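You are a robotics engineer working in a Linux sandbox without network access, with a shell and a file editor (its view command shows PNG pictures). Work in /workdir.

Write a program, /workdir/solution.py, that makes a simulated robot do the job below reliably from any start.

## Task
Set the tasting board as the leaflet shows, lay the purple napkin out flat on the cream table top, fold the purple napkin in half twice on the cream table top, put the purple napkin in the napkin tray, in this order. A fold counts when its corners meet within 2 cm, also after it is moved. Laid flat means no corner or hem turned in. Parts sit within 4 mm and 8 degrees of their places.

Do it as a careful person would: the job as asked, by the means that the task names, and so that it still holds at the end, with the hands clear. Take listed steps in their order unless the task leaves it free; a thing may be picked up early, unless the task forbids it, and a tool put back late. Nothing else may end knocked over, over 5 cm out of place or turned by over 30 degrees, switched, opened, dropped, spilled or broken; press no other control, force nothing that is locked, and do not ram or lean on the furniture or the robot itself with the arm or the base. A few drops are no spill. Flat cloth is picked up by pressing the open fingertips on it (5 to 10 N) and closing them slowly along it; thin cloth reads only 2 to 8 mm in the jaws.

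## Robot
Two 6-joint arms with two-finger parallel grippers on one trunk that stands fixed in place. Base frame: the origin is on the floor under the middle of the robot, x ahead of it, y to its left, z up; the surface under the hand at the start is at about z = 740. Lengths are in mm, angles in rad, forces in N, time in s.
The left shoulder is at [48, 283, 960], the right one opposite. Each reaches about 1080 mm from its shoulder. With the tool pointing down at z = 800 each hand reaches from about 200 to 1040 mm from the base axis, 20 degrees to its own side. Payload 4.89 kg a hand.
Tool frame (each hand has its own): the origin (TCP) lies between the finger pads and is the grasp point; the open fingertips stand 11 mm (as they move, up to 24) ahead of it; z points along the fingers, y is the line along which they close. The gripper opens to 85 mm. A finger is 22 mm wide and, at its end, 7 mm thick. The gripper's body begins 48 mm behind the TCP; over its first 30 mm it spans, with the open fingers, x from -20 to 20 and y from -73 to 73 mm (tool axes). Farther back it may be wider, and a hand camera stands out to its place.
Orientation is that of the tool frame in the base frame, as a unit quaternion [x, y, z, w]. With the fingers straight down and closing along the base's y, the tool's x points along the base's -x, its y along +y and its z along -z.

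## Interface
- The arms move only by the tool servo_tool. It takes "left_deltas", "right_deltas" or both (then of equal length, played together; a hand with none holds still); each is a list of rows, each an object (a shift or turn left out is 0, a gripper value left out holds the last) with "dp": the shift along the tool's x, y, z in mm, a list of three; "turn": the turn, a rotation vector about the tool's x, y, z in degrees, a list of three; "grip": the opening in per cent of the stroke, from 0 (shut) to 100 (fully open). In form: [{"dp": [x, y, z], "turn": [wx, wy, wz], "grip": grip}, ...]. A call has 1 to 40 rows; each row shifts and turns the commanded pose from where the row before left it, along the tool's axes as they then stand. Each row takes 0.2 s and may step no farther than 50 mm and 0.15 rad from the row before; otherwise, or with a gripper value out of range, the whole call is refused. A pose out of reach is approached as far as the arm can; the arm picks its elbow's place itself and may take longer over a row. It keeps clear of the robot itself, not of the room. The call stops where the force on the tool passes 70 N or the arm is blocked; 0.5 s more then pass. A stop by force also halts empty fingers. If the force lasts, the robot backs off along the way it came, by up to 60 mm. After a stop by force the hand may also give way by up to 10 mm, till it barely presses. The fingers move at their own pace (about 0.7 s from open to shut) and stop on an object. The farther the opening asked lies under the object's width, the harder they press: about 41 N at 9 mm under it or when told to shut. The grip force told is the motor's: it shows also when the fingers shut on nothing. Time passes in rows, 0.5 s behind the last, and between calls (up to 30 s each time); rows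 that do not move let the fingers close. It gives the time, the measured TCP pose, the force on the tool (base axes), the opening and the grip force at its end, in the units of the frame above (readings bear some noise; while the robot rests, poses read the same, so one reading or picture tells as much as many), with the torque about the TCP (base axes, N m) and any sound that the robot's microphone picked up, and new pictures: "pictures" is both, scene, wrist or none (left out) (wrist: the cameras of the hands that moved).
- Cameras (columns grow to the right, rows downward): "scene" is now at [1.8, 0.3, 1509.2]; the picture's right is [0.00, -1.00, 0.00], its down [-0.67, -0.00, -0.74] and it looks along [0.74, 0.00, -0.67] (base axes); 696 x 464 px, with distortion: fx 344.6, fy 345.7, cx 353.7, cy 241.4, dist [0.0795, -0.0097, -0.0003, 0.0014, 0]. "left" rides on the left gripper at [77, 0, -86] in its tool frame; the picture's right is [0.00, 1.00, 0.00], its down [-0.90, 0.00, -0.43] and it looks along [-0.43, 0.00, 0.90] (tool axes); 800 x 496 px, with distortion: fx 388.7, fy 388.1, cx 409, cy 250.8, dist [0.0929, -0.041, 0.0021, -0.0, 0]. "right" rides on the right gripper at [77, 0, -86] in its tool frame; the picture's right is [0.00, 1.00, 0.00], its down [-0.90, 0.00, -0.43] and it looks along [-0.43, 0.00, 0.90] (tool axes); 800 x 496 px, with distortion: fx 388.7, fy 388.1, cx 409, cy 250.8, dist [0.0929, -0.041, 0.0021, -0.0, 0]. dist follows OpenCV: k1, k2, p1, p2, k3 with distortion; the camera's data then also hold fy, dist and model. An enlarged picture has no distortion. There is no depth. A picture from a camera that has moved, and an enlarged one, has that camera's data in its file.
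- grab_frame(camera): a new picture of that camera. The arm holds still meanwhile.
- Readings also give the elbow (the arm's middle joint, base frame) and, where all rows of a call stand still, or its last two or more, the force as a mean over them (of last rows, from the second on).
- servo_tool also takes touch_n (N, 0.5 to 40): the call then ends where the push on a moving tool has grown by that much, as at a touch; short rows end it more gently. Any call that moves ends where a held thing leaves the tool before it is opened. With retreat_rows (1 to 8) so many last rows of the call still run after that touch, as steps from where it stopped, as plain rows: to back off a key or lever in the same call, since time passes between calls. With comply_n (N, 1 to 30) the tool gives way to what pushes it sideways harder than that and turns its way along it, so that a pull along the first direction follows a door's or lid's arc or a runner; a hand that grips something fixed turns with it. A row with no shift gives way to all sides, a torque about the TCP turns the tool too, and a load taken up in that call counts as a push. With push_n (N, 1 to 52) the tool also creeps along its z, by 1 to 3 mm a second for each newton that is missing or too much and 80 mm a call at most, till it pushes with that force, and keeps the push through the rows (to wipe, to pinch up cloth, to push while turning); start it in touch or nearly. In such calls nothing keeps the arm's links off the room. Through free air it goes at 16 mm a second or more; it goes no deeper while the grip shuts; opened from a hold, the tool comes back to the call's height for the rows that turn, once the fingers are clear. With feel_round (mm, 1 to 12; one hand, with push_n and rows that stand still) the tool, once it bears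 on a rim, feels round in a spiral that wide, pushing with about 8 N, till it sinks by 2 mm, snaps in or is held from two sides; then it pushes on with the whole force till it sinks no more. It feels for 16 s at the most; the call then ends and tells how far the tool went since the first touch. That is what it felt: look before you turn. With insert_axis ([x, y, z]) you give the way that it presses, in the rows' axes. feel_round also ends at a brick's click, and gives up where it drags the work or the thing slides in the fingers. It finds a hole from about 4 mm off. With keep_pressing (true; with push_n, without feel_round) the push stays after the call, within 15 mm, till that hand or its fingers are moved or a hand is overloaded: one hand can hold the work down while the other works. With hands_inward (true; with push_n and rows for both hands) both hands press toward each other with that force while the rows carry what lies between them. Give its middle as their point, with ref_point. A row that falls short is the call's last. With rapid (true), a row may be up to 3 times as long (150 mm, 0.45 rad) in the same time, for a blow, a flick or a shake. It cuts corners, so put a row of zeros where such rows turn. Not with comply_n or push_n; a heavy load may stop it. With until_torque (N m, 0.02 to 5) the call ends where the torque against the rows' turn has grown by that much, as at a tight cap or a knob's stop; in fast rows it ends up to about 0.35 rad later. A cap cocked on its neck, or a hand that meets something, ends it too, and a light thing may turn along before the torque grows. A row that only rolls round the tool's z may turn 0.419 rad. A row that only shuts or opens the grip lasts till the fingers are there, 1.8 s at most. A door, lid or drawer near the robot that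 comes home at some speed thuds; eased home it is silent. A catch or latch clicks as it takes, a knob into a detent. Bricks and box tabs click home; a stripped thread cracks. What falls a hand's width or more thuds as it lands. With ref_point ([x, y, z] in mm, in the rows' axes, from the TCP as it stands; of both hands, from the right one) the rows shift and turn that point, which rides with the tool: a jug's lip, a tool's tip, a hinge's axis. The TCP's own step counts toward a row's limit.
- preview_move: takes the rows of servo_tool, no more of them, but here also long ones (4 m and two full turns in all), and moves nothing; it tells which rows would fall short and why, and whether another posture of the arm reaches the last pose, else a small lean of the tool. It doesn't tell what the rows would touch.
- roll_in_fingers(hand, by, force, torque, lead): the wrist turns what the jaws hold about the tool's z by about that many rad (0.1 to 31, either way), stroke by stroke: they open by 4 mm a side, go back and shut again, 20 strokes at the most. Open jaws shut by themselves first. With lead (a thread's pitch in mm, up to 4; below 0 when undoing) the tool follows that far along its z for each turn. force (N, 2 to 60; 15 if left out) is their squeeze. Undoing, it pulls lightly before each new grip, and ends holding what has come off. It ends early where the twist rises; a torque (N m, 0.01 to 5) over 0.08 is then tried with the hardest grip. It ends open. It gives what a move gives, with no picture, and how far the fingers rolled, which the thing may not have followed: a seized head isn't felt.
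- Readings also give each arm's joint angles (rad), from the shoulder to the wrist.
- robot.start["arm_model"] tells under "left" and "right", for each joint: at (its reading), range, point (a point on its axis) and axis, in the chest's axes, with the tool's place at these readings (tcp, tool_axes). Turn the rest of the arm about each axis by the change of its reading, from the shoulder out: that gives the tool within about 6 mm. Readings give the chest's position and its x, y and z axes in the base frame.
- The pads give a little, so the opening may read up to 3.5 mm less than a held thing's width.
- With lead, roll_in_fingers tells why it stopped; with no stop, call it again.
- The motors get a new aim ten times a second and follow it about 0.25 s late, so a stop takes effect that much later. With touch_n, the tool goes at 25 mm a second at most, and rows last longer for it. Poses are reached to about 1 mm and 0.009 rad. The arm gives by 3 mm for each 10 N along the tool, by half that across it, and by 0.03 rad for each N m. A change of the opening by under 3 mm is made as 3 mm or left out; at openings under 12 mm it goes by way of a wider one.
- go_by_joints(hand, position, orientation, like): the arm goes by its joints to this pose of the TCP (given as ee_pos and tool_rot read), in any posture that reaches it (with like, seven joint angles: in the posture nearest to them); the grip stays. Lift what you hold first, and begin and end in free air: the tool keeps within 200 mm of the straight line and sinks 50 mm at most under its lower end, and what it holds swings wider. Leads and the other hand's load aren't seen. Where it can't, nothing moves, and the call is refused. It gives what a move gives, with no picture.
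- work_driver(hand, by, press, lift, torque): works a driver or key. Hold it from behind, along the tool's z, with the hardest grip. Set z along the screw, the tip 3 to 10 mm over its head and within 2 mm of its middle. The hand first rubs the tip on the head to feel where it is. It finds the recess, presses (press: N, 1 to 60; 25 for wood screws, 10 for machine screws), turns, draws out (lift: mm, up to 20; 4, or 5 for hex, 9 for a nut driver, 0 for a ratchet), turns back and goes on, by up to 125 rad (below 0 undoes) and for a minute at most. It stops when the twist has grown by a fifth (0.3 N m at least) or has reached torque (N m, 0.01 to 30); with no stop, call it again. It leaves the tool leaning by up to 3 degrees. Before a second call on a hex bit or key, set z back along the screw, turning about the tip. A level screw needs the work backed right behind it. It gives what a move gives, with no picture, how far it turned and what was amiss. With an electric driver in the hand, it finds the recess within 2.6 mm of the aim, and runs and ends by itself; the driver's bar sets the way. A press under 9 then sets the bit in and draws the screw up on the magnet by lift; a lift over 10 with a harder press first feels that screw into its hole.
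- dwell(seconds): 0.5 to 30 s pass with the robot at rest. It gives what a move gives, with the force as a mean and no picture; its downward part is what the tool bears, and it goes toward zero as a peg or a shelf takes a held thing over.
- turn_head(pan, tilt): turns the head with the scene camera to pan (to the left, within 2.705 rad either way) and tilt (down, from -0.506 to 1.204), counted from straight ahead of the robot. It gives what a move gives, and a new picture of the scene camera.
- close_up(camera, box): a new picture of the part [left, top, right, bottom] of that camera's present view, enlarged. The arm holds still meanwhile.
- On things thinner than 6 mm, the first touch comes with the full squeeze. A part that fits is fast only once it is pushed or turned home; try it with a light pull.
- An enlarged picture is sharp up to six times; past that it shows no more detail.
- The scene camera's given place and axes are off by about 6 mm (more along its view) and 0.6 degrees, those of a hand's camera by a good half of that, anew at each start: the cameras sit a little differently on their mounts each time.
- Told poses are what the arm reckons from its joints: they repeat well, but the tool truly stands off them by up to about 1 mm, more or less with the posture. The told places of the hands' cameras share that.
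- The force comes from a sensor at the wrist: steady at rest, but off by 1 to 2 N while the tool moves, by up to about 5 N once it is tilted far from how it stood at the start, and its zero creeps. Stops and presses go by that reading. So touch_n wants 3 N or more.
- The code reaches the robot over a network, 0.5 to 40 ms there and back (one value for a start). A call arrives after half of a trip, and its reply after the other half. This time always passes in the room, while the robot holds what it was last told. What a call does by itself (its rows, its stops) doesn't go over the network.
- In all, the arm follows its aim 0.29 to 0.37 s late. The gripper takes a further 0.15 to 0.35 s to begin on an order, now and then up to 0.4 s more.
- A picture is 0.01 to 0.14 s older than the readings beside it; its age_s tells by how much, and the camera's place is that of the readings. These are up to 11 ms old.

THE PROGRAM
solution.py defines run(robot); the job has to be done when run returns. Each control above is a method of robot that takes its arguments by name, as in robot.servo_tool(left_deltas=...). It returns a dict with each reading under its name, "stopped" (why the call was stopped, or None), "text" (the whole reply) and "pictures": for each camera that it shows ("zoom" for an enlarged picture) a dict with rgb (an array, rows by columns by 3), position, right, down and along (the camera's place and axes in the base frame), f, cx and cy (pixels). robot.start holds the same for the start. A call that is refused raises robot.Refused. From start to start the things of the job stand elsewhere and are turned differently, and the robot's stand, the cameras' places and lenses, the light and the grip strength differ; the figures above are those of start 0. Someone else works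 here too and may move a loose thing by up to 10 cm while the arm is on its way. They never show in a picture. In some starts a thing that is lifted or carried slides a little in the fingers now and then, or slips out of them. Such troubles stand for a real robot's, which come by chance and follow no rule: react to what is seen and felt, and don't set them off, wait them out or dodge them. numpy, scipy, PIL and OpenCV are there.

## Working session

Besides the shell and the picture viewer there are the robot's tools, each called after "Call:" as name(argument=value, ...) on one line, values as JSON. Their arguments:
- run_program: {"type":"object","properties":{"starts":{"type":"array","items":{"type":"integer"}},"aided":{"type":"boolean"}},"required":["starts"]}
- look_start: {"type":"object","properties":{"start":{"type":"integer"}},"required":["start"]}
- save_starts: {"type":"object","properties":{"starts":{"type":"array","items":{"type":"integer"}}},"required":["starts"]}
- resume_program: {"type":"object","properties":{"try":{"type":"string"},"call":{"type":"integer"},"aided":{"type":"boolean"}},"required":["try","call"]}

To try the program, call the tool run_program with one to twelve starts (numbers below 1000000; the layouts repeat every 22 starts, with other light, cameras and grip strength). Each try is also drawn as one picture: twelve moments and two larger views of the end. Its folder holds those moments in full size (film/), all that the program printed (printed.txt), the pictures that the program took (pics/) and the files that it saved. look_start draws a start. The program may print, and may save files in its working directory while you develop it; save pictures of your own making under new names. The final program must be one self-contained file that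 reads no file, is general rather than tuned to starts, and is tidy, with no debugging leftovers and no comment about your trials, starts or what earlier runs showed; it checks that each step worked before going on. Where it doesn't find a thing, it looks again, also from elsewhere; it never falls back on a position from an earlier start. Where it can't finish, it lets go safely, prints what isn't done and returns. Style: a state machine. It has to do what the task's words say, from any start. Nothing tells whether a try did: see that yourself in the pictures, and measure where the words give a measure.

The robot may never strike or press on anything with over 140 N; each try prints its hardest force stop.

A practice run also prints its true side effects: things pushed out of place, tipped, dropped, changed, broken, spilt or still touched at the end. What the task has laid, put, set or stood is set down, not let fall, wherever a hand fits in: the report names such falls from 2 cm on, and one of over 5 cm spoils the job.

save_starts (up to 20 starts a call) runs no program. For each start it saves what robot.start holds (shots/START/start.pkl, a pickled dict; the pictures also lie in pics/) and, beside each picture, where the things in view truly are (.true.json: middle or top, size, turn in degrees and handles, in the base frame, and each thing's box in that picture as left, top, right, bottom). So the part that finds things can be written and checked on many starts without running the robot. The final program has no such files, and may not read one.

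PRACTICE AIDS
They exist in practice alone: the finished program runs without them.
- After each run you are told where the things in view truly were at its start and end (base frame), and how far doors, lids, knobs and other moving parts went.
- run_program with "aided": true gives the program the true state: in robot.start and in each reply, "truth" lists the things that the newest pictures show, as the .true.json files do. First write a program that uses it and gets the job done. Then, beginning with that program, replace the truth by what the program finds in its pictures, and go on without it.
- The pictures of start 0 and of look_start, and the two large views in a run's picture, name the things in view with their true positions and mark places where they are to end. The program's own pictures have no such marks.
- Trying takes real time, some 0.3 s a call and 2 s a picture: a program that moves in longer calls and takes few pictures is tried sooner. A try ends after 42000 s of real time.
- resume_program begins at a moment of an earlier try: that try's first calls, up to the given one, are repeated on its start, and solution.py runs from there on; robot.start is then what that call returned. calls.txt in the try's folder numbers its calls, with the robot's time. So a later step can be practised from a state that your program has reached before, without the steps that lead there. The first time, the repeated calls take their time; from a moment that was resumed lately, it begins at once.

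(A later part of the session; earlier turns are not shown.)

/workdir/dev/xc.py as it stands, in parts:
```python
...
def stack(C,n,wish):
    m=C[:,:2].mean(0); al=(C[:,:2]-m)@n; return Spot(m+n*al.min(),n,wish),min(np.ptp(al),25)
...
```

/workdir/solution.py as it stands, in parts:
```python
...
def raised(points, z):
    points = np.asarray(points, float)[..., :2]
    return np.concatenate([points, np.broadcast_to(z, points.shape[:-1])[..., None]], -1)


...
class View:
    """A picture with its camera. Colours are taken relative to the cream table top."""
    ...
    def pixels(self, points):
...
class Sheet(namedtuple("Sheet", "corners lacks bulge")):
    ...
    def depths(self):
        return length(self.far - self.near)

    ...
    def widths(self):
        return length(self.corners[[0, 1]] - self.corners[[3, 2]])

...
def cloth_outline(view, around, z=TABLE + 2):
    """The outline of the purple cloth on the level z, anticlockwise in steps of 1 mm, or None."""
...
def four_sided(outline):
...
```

```bash
cd /workdir; awk '/def make_room/{f=1} f{print NR": "$0}' solution.py | cut -d: -f2- | head -480
```

```text
     def make_room(self):
         self.count("make room for the napkin", 6)
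         scene = self.scene
         scene.lane, shift = plan_room(scene)
         if shift.any() and room_beside(scene.table, scene.lane, scene.holder, HOLDER_SIZE) < 2:
             if self.holder_home is None:
                 self.holder_home = scene.holder
             self.move_holder(scene.holder + shift)
             return self.make_room
         self.arms.park("right")
         scene.see_front()
         return self.inspect
 
     def move_holder(self, goal):
         """Slide the empty sign holder by its rails, and see where it has come to."""
         arms, scene = self.arms, self.scene
         arms.park("left")
         arms.travel({"right": within_reach("right", hand_pose(scene.holder[:2], TABLE + 160))}, grip=STROKE)
         if scene.see_holder("right"):
             start = scene.holder
             grip = self.best_grip(start[:2], HOLDER_FLOOR + 2, [nearest(start[2], -90), nearest(start[2], 90)], 36, "holder")
             arms.travel({"right": grip.at(z=grip.tip[2] + 20)}, grip=36)
             if arms.reach("right", grip, 6):
                 arms.grip("right", 0)
             if arms.holds("right", 11, 21):
                 turn = wrap(goal[2] - start[2], 180)
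                 end = hand_pose(goal[:2], grip.tip[2], grip.yaw + turn, turned(grip.lean, turn))
                 self.lead([within_reach("right", end)], 12)
                 scene.holder = goal
             self.let_go(36, 25)
             arms.travel({"right": within_reach("right", hand_pose(scene.holder[:2], TABLE + 160))}, grip=STROKE)
             if scene.see_holder("right"):
                 return
         scene.survey()
 
     def inspect(self):
         """See how the napkin lies, and choose what brings it on."""
         self.count("fold the napkin" if SPREAD in self.done else "lay the napkin flat", 45)
         scene = self.scene
         self.done.discard(FOLD)
         self.outline = scene.see_napkin()
         sheet = self.sheet = four_sided(self.outline)
         if self.outline[:, 0].min() < scene.front + 2:
             return self.draw_back
         flaw = max(sheet.misfit(NAPKIN, NAPKIN) - 3, sheet.lack, sheet.bulge - 1)
         if flaw < 16 and not self.tips_pressed:
             return self.press_tips
         if flaw < 9 + 3 * np.clip(self.tries["lay-outs"] - 4, 0, 3):
             self.done.add(SPREAD)
             return self.fold_once
         if SPREAD in self.done:
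             if gap(sheet.centre, scene.tray, TRAY_SIZE) < 0:
                 return self.check_tray
             if sheet.folded_to(HALF_NAPKIN, NAPKIN):
                 return self.turn_strip
             if sheet.folded_to(NAPKIN, HALF_NAPKIN):
                 return self.fold_again
             if sheet.folded_to(HALF_NAPKIN, HALF_NAPKIN):
                 self.done.add(FOLD)
                 return self.pick_square if self.hems_near else self.turn_square
         return self.spread
 
     def put_down(self):
         """A hand has missed or lost the cloth: lay what is still held on the table and look again."""
         arms, scene, fingers = self.arms, self.scene, self.fingers
         tips = {hand: arms.pose(hand).tip for hand in HANDS}
         low = [hand for hand in HANDS if tips[hand][2] < TABLE + 20]
         holders = [hand for hand in HANDS if fingers.holding([hand])]
         if low:
             fingers.let_go(low, AHEAD if tips[low[0]][0] > scene.front + 20 else -AHEAD, 12)
         elif holders:
             for hand in set(HANDS) - set(holders):
                 arms.grip(hand, 30)
                 arms.park(hand)
             aside = scene.lane - np.mean([tips[hand][1] for hand in holders])
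             fingers.lead({hand: [fingers.pointing(hand, (scene.front + x, tips[hand][1] + aside), z, 0)
                                  for x, z in ((150, max(tips[hand][2], TABLE + 150)), (300, TABLE + 10))]
                           for hand in holders}, 18)
             fingers.let_go(holders, AHEAD, 6)
         return self.inspect
 
     # -- moving the napkin over the table
 
     def slide(self, shift, turn=0.0):
         """Move the napkin as a whole: turn it about its middle and shift it."""
         sheet, quarter_turn = self.sheet, abs(turn) > 45
         depth, width = (sheet.depths.mean(), sheet.widths.mean())[::-1 if quarter_turn else 1]
         if width > 220:
             lead = 55 * np.sign(shift[0]) * (depth > 220 and not quarter_turn)
             holds = {hand: (lead * AHEAD + turned(SIDE[hand] * 95 * LEFT, -turn / 2), -90 * SIDE[hand] - turn / 2)
                      for hand in HANDS}
         elif depth > 220:
             stagger = np.array([105 if sheet.centre[1] + shift[1] > 1 else -105, 25])
             holds = {hand: (turned(SIDE[hand] * stagger + 10 * AHEAD, -turn), -turn) for hand in HANDS}
         else:
             holds = {"left": (np.zeros(2), -turn / 2)}
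         paths = {hand: [] for hand in holds}
         for share, (hand, (offset, yaw)) in product(np.linspace(0, 1, int(abs(turn) / 10) + 2), holds.items()):
             place = sheet.centre + shift * share ** (3 if quarter_turn else 1) + turned(offset, turn * share)
             paths[hand].append(hand_pose((max(place[0], self.scene.front + 18), place[1]), TABLE, yaw + turn * share))
         self.fingers.shove(paths, 70 if min(depth, width) > 220 or len(holds) == 1 else 60)
 
     def draw_back(self):
         """Draw cloth that hangs over the edge back onto the table."""
         if max(self.sheet.lack, self.sheet.bulge) < 25:
             self.slide(35 * AHEAD)
         else:
             middle = self.outline.mean(0)
             pose = hand_pose((max(middle[0], self.scene.front + 45), middle[1]), TABLE, -90)
             self.fingers.shove({"left": [pose, pose.at(pose.tip[:2] + 45 * AHEAD)]}, 50)
         return self.inspect
 
     def bring_to_edge(self, overhang, y):
         """Slide the napkin until its near side overhangs the table's edge at y; tells whether it got there unspoilt."""
         scene, depths, width = self.scene, self.sheet.depths, self.sheet.widths.mean()
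         for _ in range(5):
             sheet = self.sheet
             turn = 90 - heading(sheet.near[0] - sheet.near[1])
             shift = np.array([scene.front - overhang, y]) - sheet.centre - turned(sheet.near.mean(0) - sheet.centre, turn)
             if abs(sheet.near[:, 0] - scene.front + overhang).max() < 4 and abs(shift[1]) < 15:
                 return True
             self.slide(shift + 2 * unit(shift), turn)
             seen = four_sided(scene.see_napkin())
             if abs(seen.widths[0] - width) > 20 or abs(seen.depths - depths).max() > 45:
                 return False
             near = seen.far + unit(seen.near - seen.far) * depths[:, None]
             self.sheet = seen._replace(corners=np.array([seen.far[0], *near, seen.far[1]]))
         return False
 
     # -- spreading
 
     def spread(self):
         """A near hem that lies straight can be lifted. One that stays short has a side turned in.
 
         A tip that stays turned in has to lie at the far side, so that the table's edge combs it out.
         """
         hem, tugs, sheet = near_hem(self.outline), self.tries["tugs"], self.sheet
         chord = hem[0] - hem[-1]
         if self.tries["lay-outs"] > 1 and tugs < 2 and sheet.misfit(NAPKIN, NAPKIN) < 12 and sheet.lacks[1:3].max() > 9:
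             self.tries["tugs"] += 1
             return self.turn_sheet
         if chord[1] > NAPKIN - 14 - 25 * max(tugs - 1, 0) and abs(chord[0]) < 50:
             self.tries["tugs"] = 0
             return self.lay_out
         self.tries["tugs"] += 1
         if tugs == 1 and self.tries["lay-outs"] and cv2.contourArea(np.float32(self.outline)) > 0.6 * NAPKIN ** 2:
             return self.turn_sheet
         return self.straighten_hem
 
     def press_tips(self):
         """Brush out the tips of the corners, which keep their curl from the heap, and press them flat."""
         sheet = self.sheet
         for corners in (sheet.far, sheet.near):
             self.fingers.press({hand: [hand_pose(corner + inset * unit(sheet.centre - corner), TABLE, -90 * SIDE[hand])
                                        for inset in (42, 8)] for hand, corner in zip(HANDS, corners)})
         self.tips_pressed = True
         return self.inspect
 
     def turn_sheet(self):
         """Turn another hem toward the table's edge."""
         goal = np.array([self.scene.front + HALF_NAPKIN + 20, self.scene.lane])
         self.slide(goal - self.sheet.centre, -90.0 if goal[1] > 1 else 90.0)
         return self.inspect
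 
     def straighten_hem(self):
         """Draw the two near corners apart and toward the table's edge."""
         scene, hem = self.scene, near_hem(self.outline)
         left, right = (tip + 13 * inward(self.outline, tip) for tip in hem[[0, -1]])
         middle, spacing, turn = (left + right) / 2, length(left - right), wrap(heading(left - right) - 90)
         paths = {hand: [] for hand in HANDS}
         for share, hand in product(np.linspace(0, 1, 7), HANDS):
             early, late = min(2 * share, 1), share ** 2
             centre = middle + (np.array([scene.front + 36, scene.lane]) - middle) * [late, early]
             place = centre + turned(LEFT, turn * (1 - late)) * SIDE[hand] * (spacing + (NAPKIN - 10 - spacing) * early) / 2
             place[0] = max(place[0], scene.front + (20 if share else 0))
             paths[hand].append(hand_pose(place, TABLE, np.clip(turn * (1 - late), -60, 60) - 90 * SIDE[hand]))
         self.fingers.shove(paths, 16)
         return self.inspect
 
     def lay_out(self):
         """Lift the napkin by its near hem and draw it over the table's edge until it lies spread."""
         scene, fingers, hem = self.scene, self.fingers, near_hem(self.outline)
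         overhang, inset, self.tips_pressed = 22, 22, False
         half = np.clip(length(hem[0] - hem[-1]) / 2 - inset, 66, HALF_NAPKIN - inset)
         spots, ys = {"left": hem[inset], "right": hem[-inset]}, {hand: scene.lane + SIDE[hand] * half for hand in HANDS}
         fingers.shove({hand: [hand_pose(place + [48, -8 * SIDE[hand]], TABLE, -90 * SIDE[hand])
                               for place in (spots[hand], np.array([scene.front - overhang - 2, ys[hand]]))]
                        for hand in HANDS}, 16)
         held = fingers.scoop(scene.front, ys, 1)
         if not held:
             return self.put_down
         end = NAPKIN + 12 - overhang + fingers.TIP_BACK
         lift = ((-3, 40, 60), (0, 170, 30), (-15, 325, 0), (-45, 325, 0), (-45, 140, 0))
         draw = ((30, 60, -10), (end - 40, 22, -10), (end, 6, -10))
         for way, step in ((lift, 30), (draw, 18)):
             paths = {hand: [fingers.pointing(hand, (scene.front + x, ys[hand]), TABLE + z, lean) for x, z, lean in way]
                      for hand in HANDS}
             if not fingers.lead(paths, step):
                 return self.put_down
         fingers.let_go(HANDS, AHEAD, 6)
         self.tries["lay-outs"] += 1
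         return self.inspect
 
     # -- folding
 
     def fold(self, layers, y):
         """Lay the near side onto the far side, again if that has dragged the lower layer along."""
         scene, fingers = self.scene, self.fingers
         if not self.bring_to_edge(10 + 5 * layers, y):
             return self.inspect
         near, far = self.sheet.near, self.sheet.far
         ys = {hand: near[:, 1].mean() + SIDE[hand] * max(self.sheet.widths[1] / 2 - 17, 58) for hand in HANDS}
         held = fingers.scoop(scene.front, ys, layers)
         if not held:
             return self.put_down
         starts = np.array([self.arms.pose(hand).tip[:2] for hand in HANDS])
         ends = far + (starts - near) * [-1, 1] - (6 * layers - 5) * AHEAD
         dragged, arcs = np.zeros((2, 2)), None
         for peak in (0.485, 0.51, 0.535):
             last, arcs = arcs, fingers.arcs(starts + dragged, ends + dragged, TABLE + 5 + 4 * layers, peak)
             if not fingers.lead({hand: last[hand][-2:2:-1] + arcs[hand][2:] for hand in HANDS} if last else arcs, 16):
                 return self.put_down
             drags = np.array([scene.see_drag(hand, x) for hand, x in zip(HANDS, (far + dragged)[:, 0])])
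             if drags.min() > -4 and drags.max() < 7:
                 break
             dragged[:, 0] += drags
             if last is None:
                 ends[:, 0] += np.minimum(drags, 0)      # what the scoop has drawn back has gone into the fingers
         fingers.let_go(HANDS, AHEAD, 0)
         return self.inspect
 
     def fold_once(self):
         return self.fold(1, self.scene.lane)
 
     def strip_place(self):
         """The y at which the strip is folded: aside from the robot's middle, so that the arms have room."""
         lane = self.scene.lane
         return np.clip(100 if lane > 0 else -100, lane - 70, lane + 70)
 
     def turn_strip(self):
         """Turn the once folded napkin so that a short side faces the table's edge."""
         sheet, goal = self.sheet, np.array([self.scene.front + HALF_NAPKIN + 18, self.strip_place()])
         self.corner_side = -1 if goal[1] > 0 else 1
         self.slide(goal - sheet.centre, 90 + 90 * self.corner_side - heading(sheet.near[0] - sheet.near[1]))
         return self.inspect
 
     def fold_again(self):
         self.hems_near = False
         return self.fold(2, self.strip_place())
 
     # -- into the tray
 
     def turn_square(self):
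         """Turn the folded napkin round. Held by the side opposite its last crease, its layers cannot shift."""
         self.slide(np.array([self.scene.front + HALF_NAPKIN, self.strip_place()]) - self.sheet.centre, 180.0)
         self.hems_near, self.corner_side = True, -self.corner_side
         return self.inspect
 
     GRIP_ASIDE = 22.0                     # so far toward its corners is the folded napkin held, which keeps them together
 
     def pick_square(self):
         """Lift the folded napkin by its four hems."""
         self.count("put the napkin in the tray", 5)
         fingers = self.fingers
         if not self.bring_to_edge(24, self.strip_place()):
             return self.inspect
         y = self.sheet.near[:, 1].mean() + self.GRIP_ASIDE * self.corner_side
         if not fingers.scoop(self.scene.front, {"left": y}, 4):
             return self.put_down
         self.hems_near = False
         start = self.arms.pose("left").tip[:2]
         lift = [fingers.pointing("left", start + x * AHEAD, TABLE + z, lean)
                 for x, z, lean in ((25, 50, 55), (90, 160, 20), (100, 200, 10))]
         return self.carry_to_tray if fingers.lead({"left": lift}, 18) else self.put_down
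 
     def over_tray(self, ahead, z, lean, aside=0.0):
         """A pose of the hand that holds the napkin; ahead counts from the tray's middle toward its near side."""
         way = nearest(self.scene.tray[2], 180, 90)
         place = self.scene.tray[:2] + turned((ahead, aside - self.GRIP_ASIDE * self.corner_side), way)
         return hand_pose(place, TRAY_FLOOR + z, way - 270, -lean * along(way))
 
     def carry_to_tray(self):
         """Bring the napkin over the tray, and see where that now is."""
         for ahead, aside in ((0, 0), (60, 90), (60, -90)):
             if not self.fingers.lead({"left": [self.over_tray(ahead, 230, 10, aside)]}, 18):
                 return self.put_down
             if self.scene.see_tray("left"):
                 return self.lay_in_tray
         self.put_down()
         self.scene.survey()
         return self.inspect
 
     def lay_in_tray(self):
         """Let the hanging side touch down at the back of the tray, and lay the rest down toward its front."""
         way = ((-112, 175, 10), (-100, 132, 12), (-45, 88, 20), (5, 48, 27), (33, 22, 30), (42, 9, 30))
         if not self.fingers.lead({"left": [self.over_tray(*step) for step in way]}, 14):
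             return self.put_down
         self.fingers.let_go(["left"], along(nearest(self.scene.tray[2], 180, 90)), 8)
         return self.check_tray
 
     def check_tray(self):
         """See that the napkin lies folded within the tray's rim."""
         self.count("lay the napkin within the tray", 6)
         scene = self.scene
         outline = scene.see_napkin(scene.tray[:2], TRAY_FLOOR + 5)
         sheet = four_sided(outline)
         scene.see_tray("left")
         if gap(sheet.centre, scene.tray, TRAY_SIZE) > 0:
             return self.inspect
         if gap(outline, scene.tray, TRAY_SIZE).max() > -2:
             pose = hand_pose(sheet.centre, TRAY_FLOOR + 3, nearest(scene.tray[2], 0, 90))
             self.fingers.shove({"left": [within_reach("left", pose), within_reach("left", pose.at(scene.tray[:2]))]}, 60)
             return self.check_tray
         self.done.add(STOW)
         if sheet.misfit(HALF_NAPKIN, HALF_NAPKIN) < 18 and sheet.lack < 25:
             self.done.add(FOLD)
         else:
             self.done.discard(FOLD)
         return self.tidy_up
 
     def tidy_up(self):
         if self.holder_home is not None and length(self.scene.holder[:2] - self.holder_home[:2]) > 15:
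             self.count("put the sign holder back", 4)
             self.move_holder(self.holder_home)
             return self.tidy_up
         return None
 
 
 class Job(BoardWork, NapkinWork):
     """The state machine's memory."""
 
     def __init__(self, robot):
         self.arms = Arms(robot)
         self.scene, self.fingers = Scene(self.arms), Fingers(self.arms)
         self.orders = self.outline = self.sheet = self.holder_home = None
         self.hems_near = False                    # whether the hems of the folded napkin face the robot
         self.corner_side = 1                      # the side of the folded napkin at which its corners lie
         self.tips_pressed = False
         self.done, self.tries, self.failed_holds = set(), Counter(), []
 
     def count(self, aim, most):
         """Count a try at something, and give up after too many."""
         self.tries[aim] += 1
         if self.tries[aim] > most:
             raise Stuck("could not " + aim)
 
     def withdraw(self):
         """Set down whatever is held, and take the hands out of the way."""
         for hand in HANDS:
             if self.arms.holds(hand, EMPTY, STROKE):
                 self.set_down(hand)
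         self.arms.park(*HANDS)
 
 
 def run(robot):
     job = Job(robot)
     state = job.survey
     try:
         while state:
             state = state()
     except (Stuck, robot.Refused, ValueError, IndexError, cv2.error) as reason:
         print("Stopped:", reason)
     job.withdraw()
     undone = [step for step in STEPS if step not in job.done]
     print("Not done: " + "; ".join(undone) if undone else "All done.")
```

```bash
cd /workdir; cat runs/033_start20/pics/289_left.json | head -40; cat > /tmp/chk/nap.py <<'E'
import glob, cv2, numpy as np, json, os, sys
sys.path.insert(0,'/workdir')
import solution as S
def load(f):
    j=json.load(open(f[:-4]+'.json'))
    return j
print(load('runs/033_start20/pics/289_left.png').keys())
E
python3 /tmp/chk/nap.py; sed -n 1229,1270p solution.py; sed -n 570,700p solution.py
```

```text
{"position": [576.4, 6.3, 1208.8], "right": [0.0001, 1.0, 0.0003], "down": [0.9004, -0.0003, 0.4351], "along": [0.4351, 0.0002, -0.9004], "f": 388.7, "cx": 409.0, "cy": 250.8, "fy": 388.1, "dist": [0.0929, -0.041, 0.0021, -0.0, 0], "model": "radial", "age_s": 0.029}dict_keys(['position', 'right', 'down', 'along', 'f', 'cx', 'cy', 'fy', 'dist', 'model', 'age_s'])
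    def see_front(self):
        """Find the table's front edge from close by."""
        guess = self.table[0] - TABLE_SIZE[0] / 2
        for y in self.lane + np.array([0, 150, -150]):
            self.arms.travel({"left": hand_pose((guess + 85, y), TABLE + 95)}, grip=STROKE)
            self.front = table_front(self.arms.look("left"), guess, y)
            if self.front is not None:
                return
        raise Stuck("the table's edge is not found")

    def see_napkin(self, around=None, z=TABLE + 2):
        """Look straight down on the napkin; gives its whole outline."""
        around = np.array([self.front + NAPKIN / 2, self.lane]) if around is None else around
        self.arms.park("right")
        for _ in range(4):
            above = within_reach("left", hand_pose(around - [60, 0], TABLE + 360))
            self.arms.travel({"left": above}, TABLE + 200, grip=STROKE)
            view = self.arms.look("left")
            outline = cloth_outline(view, around, z)
            if outline is None:
                self.survey()
                around = self.heap.mean(0)
            elif in_full_view(view, outline[outline[:, 0] > self.front + 15], z):
                seen = table_front(view, self.front, around[1])
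                return outline + [0 if seen is None else self.front - seen, 0]
            else:
                around = np.maximum(outline.mean(0) + [40, 0], [self.front + NAPKIN / 2, -np.inf])
        raise Stuck("the napkin is not in full view")

    def see_drag(self, hand, expected):
        """How far the far edge of the cloth under a hand lies beyond the expected x."""
        seen = far_edge(self.arms.look(hand), self.arms.pose(hand).tip, SIDE[hand])
        return 0.0 if seen is None else seen - expected

    def see_tray(self, hand):
        view = self.arms.look(hand)
        view.hidden |= cv2.dilate(np.uint8(view.mask("purple")), np.ones((9, 9)))
        tray = find_tray([view], self.table)
        if tray is not None:
            self.tray = tray
        return tray is not None

    def lack(self):
        return self.lacks.max()

    @property
    def centre(self):
        return self.corners.mean(0)

    @property
    def near(self):
        return self.corners[1:3]

    @property
    def far(self):
        return self.corners[[0, 3]]

    @property
    def depths(self):
        return length(self.far - self.near)

    @property
    def widths(self):
        return length(self.corners[[0, 1]] - self.corners[[3, 2]])

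    def misfit(self, depth, width):
        return abs(np.r_[self.depths - depth, self.widths - width]).max()

    def folded_to(self, depth, width):
        """Tells whether the outline is that of a fold of this size whose corners meet."""
        shares = np.r_[self.depths / depth, self.widths / width]
        return shares.min() > 0.87 and shares.max() < 1.085 and self.lack < 25


def table_front(view, guess, y):
    """The x of the table's front edge beside this y, or None."""
    xs = guess + np.arange(-24, 24, 0.5)
    pixels = view.pixels(raised(np.stack(np.meshgrid(xs, y + np.arange(-300, 301, 5)), -1), TABLE))
    light = view.read(view.light, pixels, np.nan)
    rise = np.nan_to_num(light[:, 8:] - light[:, :-8])
    clear = (rise.max(1) > 0.15) & (light[:, -1] > 0.6) & (view.read(view.mask("purple"), pixels).max(1) == 0)
    if clear.sum() < 8:
        return None
    weights = np.maximum(rise[clear] - 0.6 * rise[clear].max(1)[:, None], 0)
    return np.median(weights @ xs[4:-4] / weights.sum(1))


def cloth_outline(view, around, z=TABLE + 2):
    """The outline of the purple cloth on the level z, anticlockwise in steps of 1 mm, or None."""
    steps = np.arange(-330.0, 330.0)
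    grid = np.stack(np.meshgrid(steps, steps, indexing="ij"), -1) + around[:2]
    tint = view.saturation * (along(view.hue) @ along(np.mean(HUES["purple"][:2])))
    purple = view.mask("purple")
    if purple.sum() < 300:
        return None
    inside = view.read(cv2.dilate(np.uint8(purple), np.ones((5, 5))) * tint, view.pixels(raised(grid, z)))
    inside = cv2.morphologyEx(np.uint8(inside > 0.4 * np.median(tint[purple])), cv2.MORPH_CLOSE, np.ones((3, 3)))
    contours = cv2.findContours(inside, cv2.RETR_EXTERNAL, cv2.CHAIN_APPROX_NONE)[0]
    cells = max(contours, key=cv2.contourArea, default=np.zeros((1, 1, 2), np.int32))[:, 0]
    if cv2.contourArea(cells) < 5000:
        return None
    outline = grid[cells[:, 1], cells[:, 0]]
    outline = np.mean([np.roll(outline, shift, 0) for shift in range(-2, 3)], 0)
    way = np.r_[0, np.cumsum(length(np.diff(outline, axis=0)))]
    outline = np.stack([np.interp(np.arange(0, way[-1]), way, part) for part in outline.T], 1)
    return outline if cv2.contourArea(np.float32(outline), oriented=True) > 0 else outline[::-1]


def far_edge(view, tip, side):
    """The x at which the cloth on the table ends ahead of a fingertip that rests on it, or None."""
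    xs, ys = tip[0] + np.arange(-15, 110, 0.5), tip[1] + side * np.arange(-70, 17, 1.5)
    pixels = view.pixels(raised(np.stack(np.meshgrid(xs, ys), -1), TABLE + 1))
    purple, visible = view.read(view.mask("purple"), pixels) > 0.5, view.visible(pixels)
    lasts = np.where(purple, np.arange(len(xs)), -1)[:, :-30].max(1)
    clear = (lasts > 0) & np.take_along_axis(visible, lasts[:, None] + np.arange(6, 30), 1).all(1)
    return np.percentile(xs[lasts[clear]], 65) if clear.sum() >= 3 else None


def in_full_view(view, outline, z):
    """Tells whether the view shows what lies all round the outline."""
    return len(outline) > 0 and view.visible(view.pixels(raised(outline[::4, None] + circle(6)[::6], z))).all()


def straight_part(points):
    """Middle, direction and greatest deviation of the line through points."""
    middle = points.mean(0)
    direction = np.linalg.svd(points - middle, full_matrices=False)[2][0]
    direction *= np.sign(direction @ (points[-1] - points[0]))
    return middle, direction, abs((points - middle) @ turned(direction, 90)).max()


def crossing(first, second):
    """Where two lines, each a point and a direction, meet."""
    steps = np.linalg.lstsq(np.c_[first[1], -second[1]], second[0] - first[0], rcond=None)[0]
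    return first[0] + steps[0] * first[1]


def four_sided(outline):
    yaw = wrap(cv2.minAreaRect(np.float32(outline))[2], 90)
    rings = [np.roll(outline, -np.argmax(outline @ diagonal), 0) for diagonal in along(yaw + np.arange(45, 360, 90))]
    corners = np.array([crossing(straight_part(ring[-85:-22]), straight_part(ring[22:85])) for ring in rings])
    corners = np.clip(corners, outline.min(0) - 100, outline.max(0) + 100)
    away = length(outline[:, None] - corners)
    strays = length(outline[::3, None] - traced(corners, 2)).min(1)
    return Sheet(corners, away.min(0), strays[away[::3].min(1) > 22].max(initial=0))


def near_hem(outline):
    """The stretch of the outline, from left to right, that looks most like a whole hem facing the robot."""
    bends, turns = (wrap(heading(np.roll(outline, -span, 0) - outline) - heading(outline - np.roll(outline, span, 0)))
                    for span in (12, 35))
    tips = np.flatnonzero((bends > 18) & (bends == np.max([np.roll(bends, i) for i in range(-10, 11)], 0)))
    options = [(-np.inf, np.roll(outline, 100 - outline[:, 0].argmin(), 0)[:200])]
    for first, last in permutations(tips, 2):
        steps = (first + np.arange((last - first) % len(outline) + 1)) % len(outline)
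        arc = outline[steps]
        if 90 < len(arc) < NAPKIN + 35 and length(arc[-1] - arc[0]) > 80:
            hull = np.int32(np.sort(cv2.convexHull(np.float32(arc), returnPoints=False).ravel()))
            hull = np.unique(np.r_[0, hull, len(arc) - 1])
            dent = max(((arc[a:b + 1] - arc[a]) @ turned(unit(arc[b] - arc[a]), 90)).max() for a, b in zip(hull, hull[1:]))
            options.append((min(len(arc), NAPKIN) + np.minimum(bends[[first, last]], 80).sum()
                            - 7 * max(dent - 7, 0) - 3.5 * max(turns[steps[55:-55]].max(initial=0) - 62, 0)
                            + 170 * unit(arc[0] - arc[-1])[1], arc))
    return max(options, key=lambda option: option[0])[1]


def inward(outline, tip):
    """The way from a tip of the outline into the cloth."""
    ring = np.roll(outline, -length(outline - tip).argmin(), 0)
    return turned(unit(ring[14] - ring[-14]), 90)


# ------------------------------------------------------------------ the arms
```

```bash
cd /workdir; cat > /tmp/chk/nap.py <<'E'
import glob, cv2, numpy as np, json, os, sys, pickle
sys.path.insert(0,'/workdir')
import solution as S
out={}
for s in [20,21,440,442,443,444,447,448,449,450,453,457]:
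    L=[]
    for f in sorted(glob.glob(f'runs/033_start{s}/pics/*_left.png')):
        j=json.load(open(f[:-4]+'.json')); n=int(os.path.basename(f)[:3])
        if n<150 or abs(j['position'][2]-1208)>25: continue
        bgr=cv2.imread(f); j['rgb']=bgr[...,::-1].copy()
        v=S.View(j)
        around=np.array(j['position'][:2])+[137,0]
        o=S.cloth_outline(v,around)
        if o is None: continue
        sh=S.four_sided(o)
        c=sh.centre
        st=np.arange(-190,190,1.0)
        g=np.stack(np.meshgrid(-st,-st,indexing='ij'),-1)+o.mean(0)
        px=np.float32(v.pixels(S.raised(g,742)))
        im=cv2.remap(bgr,px,None,cv2.INTER_CUBIC)
        L.append((n,sh.depths.round(),sh.widths.round(),sh.lacks.round(1),round(float(sh.bulge),1),im))
    out[s]=L
    print(s)
    for l in L: print('  ',*l[:5])
pickle.dump(out,open('/tmp/chk/nap.pkl','wb'))
E
python3 /tmp/chk/nap.py
```

```text
20
   237 [156. 192.] [159. 239.] [33.3 27.7 35.4 18. ] 59.6
   246 [286. 276.] [109. 292.] [13.3 11.5  6.4  5.9] 11.5
   267 [292. 286.] [280. 289.] [ 6.   0.4 12.3  2.9] 5.8
   279 [290. 295.] [286. 290.] [5.9 0.6 4.3 4.6] 6.9
   289 [288. 293.] [286. 291.] [5.9 1.1 2.5 4.4] 6.0
   309 [146. 144.] [289. 293.] [4.9 1.1 0.5 7. ] 7.3
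   319 [293. 292.] [139. 144.] [1.3 0.8 5.8 1.7] 5.4
   327 [293. 290.] [140. 143.] [1.1 1.1 7.2 1.6] 5.4
   343 [145. 143.] [148. 149.] [1.4 2.  2.4 2.3] 1.2
   352 [145. 146.] [149. 144.] [1.4 1.3 1.8 3.7] 1.4
   361 [139. 144.] [149. 146.] [1.5 3.4 2.5 2.8] 1.9
   377 [151. 151.] [152. 152.] [1.3 3.2 7.8 2.2] 1.8
   378 [151. 151.] [152. 153.] [1.3 3.5 8.1 2.4] 2.0
21
   347 [145. 190.] [174. 222.] [45.1 27.6 19.5 12. ] 66.5
   355 [289. 274.] [121. 289.] [3.5 9.  4.3 9.3] 12.7
   376 [295. 293.] [278. 292.] [ 4.7  1.5 13.4  0.6] 6.7
   388 [293. 299.] [285. 294.] [5.1 1.7 4.5 4.3] 9.5
   396 [290. 298.] [285. 292.] [4.5 0.7 3.5 2.9] 8.2
   412 [151. 150.] [287. 296.] [4.1 3.  2.5 5.4] 6.7
   422 [296. 294.] [143. 143.] [1.4 1.  2.  1.8] 5.3
   431 [296. 293.] [144. 144.] [1.6 3.7 2.2 1.3] 3.8
   447 [147. 146.] [147. 150.] [4.3 1.6 3.7 1.5] 1.6
   456 [146. 148.] [150. 147.] [3.1 1.3 3.7 2.4] 2.2
   463 [141. 144.] [150. 149.] [2.9 2.9 3.2 2.5] 2.3
   479 [152. 154.] [154. 152.] [3.5 2.4 6.  3. ] 1.6
   480 [152. 154.] [155. 153.] [3.4 2.7 6.5 2.6] 1.6
440
   255 [161. 230.] [181. 151.] [24.7 12.5  6.7 47.2] 44.2
   264 [266. 215.] [108. 244.] [ 2.6 14.5  6.  10.7] 24.5
   273 [268. 216.] [111. 242.] [ 4.6 13.2  3.4 11.4] 24.1
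   282 [260. 215.] [106. 242.] [1.2 6.4 6.  1.1] 22.0
   303 [292. 293.] [230. 230.] [3.5 0.2 5.3 0.6] 6.1
   313 [291. 287.] [231. 231.] [4.1 0.8 4.8 0.8] 5.4
   321 [291. 289.] [231. 231.] [3.5 0.7 2.5 1.8] 5.7
   330 [229. 227.] [292. 289.] [0.8 3.2 3.9 3.1] 5.9
   348 [207. 212.] [292. 289.] [1.3 4.1 8.4 2.8] 5.5
   357 [233. 253.] [292. 291.] [ 1.4  2.5 10.1  2.6] 5.9
   365 [277. 288.] [293. 288.] [ 1.  10.3  3.4  3. ] 17.4
   374 [287. 287.] [292. 290.] [0.3 4.5 0.4 3. ] 4.2
   383 [287. 286.] [292. 289.] [0.8 4.2 0.5 3.1] 5.1
   394 [288. 287.] [291. 290.] [0.7 3.9 0.6 2.9] 4.4
   404 [289. 285.] [292. 292.] [0.6 6.6 1.5 3.5] 4.8
   420 [140. 143.] [295. 295.] [0.9 1.9 1.6 4.4] 3.4
   429 [293. 294.] [142. 141.] [1.2 1.5 3.1 0.8] 2.2
   439 [293. 295.] [142. 142.] [1.3 2.3 4.3 0.9] 2.1
   458 [144. 153.] [150. 151.] [1.9 3.2 2.7 8.5] 5.4
   465 [146. 145.] [147. 147.] [1.1 1.4 4.4 3. ] 1.5
   473 [148. 142.] [147. 149.] [1.7 7.6 2.8 3.1] 4.9
   488 [157. 147.] [153. 154.] [2.3 5.5 8.8 3.6] 1.3
   489 [157. 147.] [153. 154.] [2.3 5.5 8.7 3.1] 1.2
442
   248 [183. 210.] [132. 217.] [15.4  9.8 23.1 16. ] 38.9
   257 [252. 263.] [ 90. 303.] [ 5.3 12.4 18.   5. ] 18.6
   278 [286. 294.] [284. 289.] [ 3.6  0.7 16.7  3.3] 5.6
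   299 [294. 298.] [291. 294.] [1.6 2.4 4.3 4.2] 2.7
   307 [293. 298.] [293. 294.] [1.3 2.5 3.9 4.8] 2.4
   319 [293. 299.] [293. 294.] [1.  2.6 4.2 4.4] 2.2
   329 [288. 296.] [294. 295.] [1.7 1.7 3.8 4.8] 5.6
   345 [144. 149.] [296. 299.] [1.2 0.8 1.3 3.7] 3.4
   355 [300. 296.] [144. 148.] [0.8 2.2 2.5 1.1] 2.6
   363 [296. 294.] [145. 149.] [0.5 1.9 5.8 0.4] 3.2
   379 [147. 144.] [149. 149.] [1.2 2.  1.  2.3] 1.4
   388 [148. 146.] [148. 150.] [1.6 2.6 2.6 2.1] 1.3
   395 [145. 141.] [149. 150.] [1.5 3.2 2.  2. ] 1.3
   411 [154. 152.] [154. 151.] [2.6 2.6 5.4 2.9] 1.8
   412 [153. 152.] [154. 151.] [2.4 2.4 5.6 3. ] 1.6
443
   267 [189. 235.] [198. 200.] [ 1.5 22.2  5.8 77.9] 84.7
   276 [242. 258.] [142. 290.] [0.7 8.9 7.6 5.9] 32.8
   297 [289. 279.] [278. 290.] [4.9 0.4 4.9 1. ] 5.6
   309 [291. 285.] [279. 289.] [6.3 0.4 4.6 1.7] 8.2
   319 [284. 276.] [284. 290.] [6.5 1.7 4.3 2.4] 5.4
   328 [286. 284.] [284. 290.] [5.8 1.  5.  3. ] 6.0
   345 [148. 144.] [285. 294.] [4.4 2.5 0.7 5.1] 6.2
   354 [290. 292.] [138. 141.] [4.7 0.3 1.3 0.9] 5.6
   364 [291. 292.] [139. 142.] [3.8 2.5 3.3 0.7] 4.2
   380 [142. 144.] [144. 147.] [1.9 1.8 1.6 0.8] 1.5
   389 [145. 142.] [146. 146.] [2.9 2.4 3.4 0.9] 1.8
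   397 [142. 141.] [147. 146.] [3.2 1.7 4.6 1.7] 2.1
   413 [150. 148.] [150. 150.] [1.7 5.2 3.8 2.1] 1.6
   414 [150. 148.] [150. 150.] [1.9 5.1 3.7 2.3] 1.6
444
   263 [160. 172.] [139. 206.] [12.1  1.2 35.9 15.4] 72.6
   272 [298. 271.] [ 90. 308.] [ 5.6 12.6  9.9  1.4] 28.7
   293 [292. 286.] [275. 290.] [3.6 0.3 5.3 2.6] 6.0
   305 [292. 287.] [275. 290.] [3.8 0.2 4.9 2.3] 6.1
   326 [292. 293.] [289. 291.] [1.6 2.1 0.5 5.4] 4.0
   338 [291. 294.] [289. 292.] [1.6 1.9 1.4 5.4] 3.1
   347 [290. 288.] [292. 293.] [1.6 1.7 0.2 5.7] 3.3
   363 [141. 149.] [292. 299.] [0.6 1.2 2.5 3. ] 3.2
   372 [291. 297.] [144. 143.] [1.  0.2 1.8 1.7] 3.4
   380 [293. 297.] [143. 144.] [0.7 0.9 2.2 1.1] 3.1
   396 [142. 145.] [148. 149.] [0.4 3.4 1.7 0.6] 2.2
   405 [147. 145.] [149. 150.] [1.7 1.5 2.2 1.9] 2.4
   412 [146. 141.] [150. 150.] [1.5 3.  1.  2.3] 2.8
   428 [154. 152.] [157. 155.] [2.8 2.7 3.9 3.7] 3.3
   429 [154. 152.] [157. 155.] [2.8 2.7 3.9 3.8] 3.4
447
   288 [234. 236.] [170. 130.] [35.8  9.4 24.6 21.1] 46.1
   297 [250. 240.] [166. 273.] [23.5 10.5  4.7  6.5] 16.5
   305 [246. 245.] [165. 270.] [17.9  9.1  4.6  5.7] 21.5
   326 [298. 293.] [251. 294.] [3.  0.3 3.1 1.3] 27.5
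   347 [297. 300.] [295. 290.] [4.  1.2 0.5 7.5] 6.1
   358 [298. 301.] [296. 292.] [4.  0.9 0.5 7.5] 6.4
   368 [296. 289.] [297. 293.] [3.  1.4 1.  6.7] 4.7
   387 [145. 145.] [300. 301.] [0.8 0.4 2.9 5.1] 4.5
   397 [299. 300.] [145. 145.] [3.3 1.3 0.9 0.7] 2.6
   405 [298. 300.] [145. 145.] [3.8 1.2 1.  0.9] 2.3
   421 [144. 147.] [151. 151.] [0.9 0.6 1.9 2.3] 2.2
   430 [151. 152.] [151. 148.] [2.3 4.  2.3 1.4] 2.0
   437 [147. 148.] [151. 151.] [2.  2.1 3.3 1.7] 1.5
   453 [154. 157.] [157. 155.] [2.7 5.7 3.5 2.8] 1.4
   454 [154. 157.] [157. 154.] [2.9 5.7 3.2 3. ] 1.3
448
   274 [155. 193.] [165. 233.] [38.8 18.9 34.9 16.6] 58.5
   283 [278. 276.] [153. 285.] [10.2  5.8 11.4 25.6] 30.9
   304 [289. 289.] [282. 290.] [3.5 0.6 8.6 6.5] 6.2
   316 [289. 291.] [285. 293.] [3.8 1.  3.3 6.4] 5.6
   326 [287. 293.] [284. 293.] [3.6 1.4 2.  6.4] 5.9
   342 [145. 137.] [286. 296.] [3.1 1.2 0.1 2.6] 7.9
   352 [292. 287.] [140. 140.] [1.5 0.6 3.5 0.4] 6.2
   361 [294. 289.] [140. 140.] [1.  1.8 4.6 0.7] 5.8
   377 [144. 144.] [147. 150.] [1.  2.4 4.2 3.9] 2.3
   386 [145. 146.] [147. 147.] [2.  4.7 0.9 3. ] 3.2
   394 [141. 143.] [148. 148.] [2.6 5.7 1.5 2. ] 3.3
   410 [148. 153.] [154. 155.] [3.7 5.7 5.7 2.9] 3.2
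   411 [148. 153.] [154. 155.] [3.7 5.5 5.7 2.6] 3.2
449
   264 [195. 180.] [108. 201.] [ 5.   9.1 42.8  0.5] 74.9
   273 [265. 252.] [ 76. 293.] [ 0.7 11.5 10.6  2.1] 18.9
   294 [290. 291.] [278. 287.] [2.7 0.9 4.5 3.3] 9.0
   306 [289. 295.] [286. 288.] [3.1 0.4 5.  7.1] 8.9
   315 [283. 295.] [288. 290.] [2.9 1.9 6.7 5.9] 8.1
   331 [147. 146.] [291. 296.] [3.8 3.1 0.8 5.1] 4.3
   340 [290. 293.] [141. 142.] [3.2 0.1 0.9 1.2] 4.7
   348 [293. 293.] [141. 142.] [2.5 1.6 1.5 1.3] 4.5
   364 [142. 143.] [145. 147.] [2.4 3.6 1.2 0.8] 1.3
   372 [145. 146.] [148. 145.] [2.4 1.1 4.8 2.4] 1.9
   379 [142. 143.] [148. 146.] [2.9 0.1 3.  2.3] 1.7
   396 [150. 152.] [153. 150.] [2.9 1.8 4.9 3.7] 1.3
   397 [150. 151.] [153. 149.] [3.2 1.7 4.8 3.7] 1.3
450
   303 [184. 197.] [170. 162.] [14.3 10.7 25.8 26.1] 60.4
   312 [255. 222.] [155. 275.] [22.8 23.3  5.6  6.2] 21.2
   321 [257. 213.] [158. 283.] [19.8 20.5  6.   4.2] 22.2
   341 [280. 273.] [283. 287.] [ 2.7  0.4 13.2  0.2] 7.6
   353 [280. 281.] [286. 289.] [2.7 0.4 5.6 0.5] 7.3
   363 [282. 280.] [286. 289.] [3.2 1.1 4.9 0.6] 6.9
   379 [137. 148.] [288. 293.] [1.9 0.7 0.6 7. ] 7.9
   388 [292. 286.] [138. 146.] [0.7 1.4 3.4 1.4] 5.7
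   397 [291. 284.] [138. 146.] [0.3 3.  6.6 1.4] 4.9
   416 [144. 141.] [143. 147.] [1.7 3.1 1.7 1.7] 1.5
   425 [143. 145.] [145. 147.] [1.8 2.1 5.5 2. ] 1.9
   432 [143. 143.] [145. 147.] [1.6 2.4 5.3 1.2] 2.7
   448 [149. 151.] [150. 151.] [1.8 2.4 8.4 1.7] 2.7
   449 [149. 151.] [150. 151.] [2.  2.5 8.3 1.5] 2.8
453
   300 [154. 191.] [162. 235.] [36.3 23.6 34.9 18. ] 58.7
   309 [275. 270.] [140. 283.] [13.  12.2  7.8 18.6] 29.8
   329 [289. 288.] [275. 290.] [6.5 0.6 8.7 4. ] 7.8
   342 [289. 290.] [279. 289.] [5.4 0.6 3.5 4. ] 6.6
   351 [289. 290.] [281. 290.] [5.8 2.1 2.  3.6] 7.4
   367 [146. 140.] [283. 294.] [2.9 3.6 0.2 4.3] 5.6
   377 [288. 293.] [142. 141.] [5.2 0.6 1.2 0.5] 5.6
   386 [285. 293.] [144. 142.] [5.6 0.3 1.4 1.5] 4.1
   402 [142. 144.] [144. 146.] [1.7 2.7 1.5 0.9] 1.6
   410 [145. 145.] [147. 144.] [2.8 1.2 2.1 1.5] 1.5
   418 [143. 142.] [147. 144.] [2.  1.8 2.4 2.1] 1.8
   434 [150. 149.] [151. 149.] [2.5 2.7 3.  2.4] 2.0
   435 [150. 149.] [151. 149.] [2.  2.5 2.9 2.4] 1.9
457
   275 [182. 192.] [163. 221.] [32.5  8.2 53.4  8.5] 59.6
   284 [230. 271.] [133. 292.] [18.8  8.9  9.7  1.9] 16.2
   304 [277. 295.] [284. 291.] [1.3 0.5 5.3 0.9] 5.0
   316 [284. 295.] [287. 291.] [2.4 0.3 5.  1.4] 5.2
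   326 [280. 292.] [289. 292.] [2.5 1.5 4.6 1.7] 4.1
   342 [140. 143.] [290. 299.] [2.3 0.2 2.2 0.6] 8.2
   352 [292. 299.] [144. 140.] [0.6 3.5 0.9 3. ] 6.5
   362 [293. 300.] [145. 140.] [1.3 3.1 0.5 3.4] 5.6
   378 [141. 144.] [149. 147.] [2.6 1.5 0.4 0.4] 1.7
   386 [149. 146.] [149. 147.] [2.1 1.8 2.1 1.6] 3.0
   395 [146. 144.] [149. 149.] [1.7 0.4 4.7 1.1] 3.5
   411 [149. 154.] [154. 156.] [3.  2.4 3.4 2.3] 2.5
   412 [150. 154.] [155. 156.] [3.3 2.3 3.4 2.6] 2.7
```

```bash
cd /workdir; cat > /tmp/chk/nap2.py <<'E'
import pickle, cv2, numpy as np
out=pickle.load(open('/tmp/chk/nap.pkl','rb'))
flat={20:279,21:388,440:383,442:319,443:309,444:338,447:358,448:316,449:306,450:353,453:342,457:316}
edge={20:289,21:396,440:404,442:329,443:328,444:347,447:368,448:326,449:315,450:363,453:351,457:326}
strip={20:309,21:412,440:420,442:345,443:345,444:363,447:387,448:342,449:331,450:379,453:367,457:342}
def sheet(name,pick):
    ims=[]
    for s,L in out.items():
        n=pick(s,L)
        im=[l for l in L if l[0]==n][0][5].copy()
        cv2.putText(im,f'{s}/{n}',(3,16),0,0.55,(0,0,255),2)
        ims.append(im)
    cv2.imwrite(f'/tmp/chk/{name}.png',np.vstack([np.hstack(ims[i:i+4]) for i in range(0,12,4)]))
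sheet('flat',lambda s,L:flat[s]); sheet('edge',lambda s,L:edge[s]); sheet('strip',lambda s,L:strip[s]); sheet('end',lambda s,L:L[-1][0])
sheet('square',lambda s,L:[l[0] for l in L if max(l[1].max(),l[2].max())<160 and l[0]>strip[s]][0])
E
python3 /tmp/chk/nap2.py
```

```text
(no output)
```

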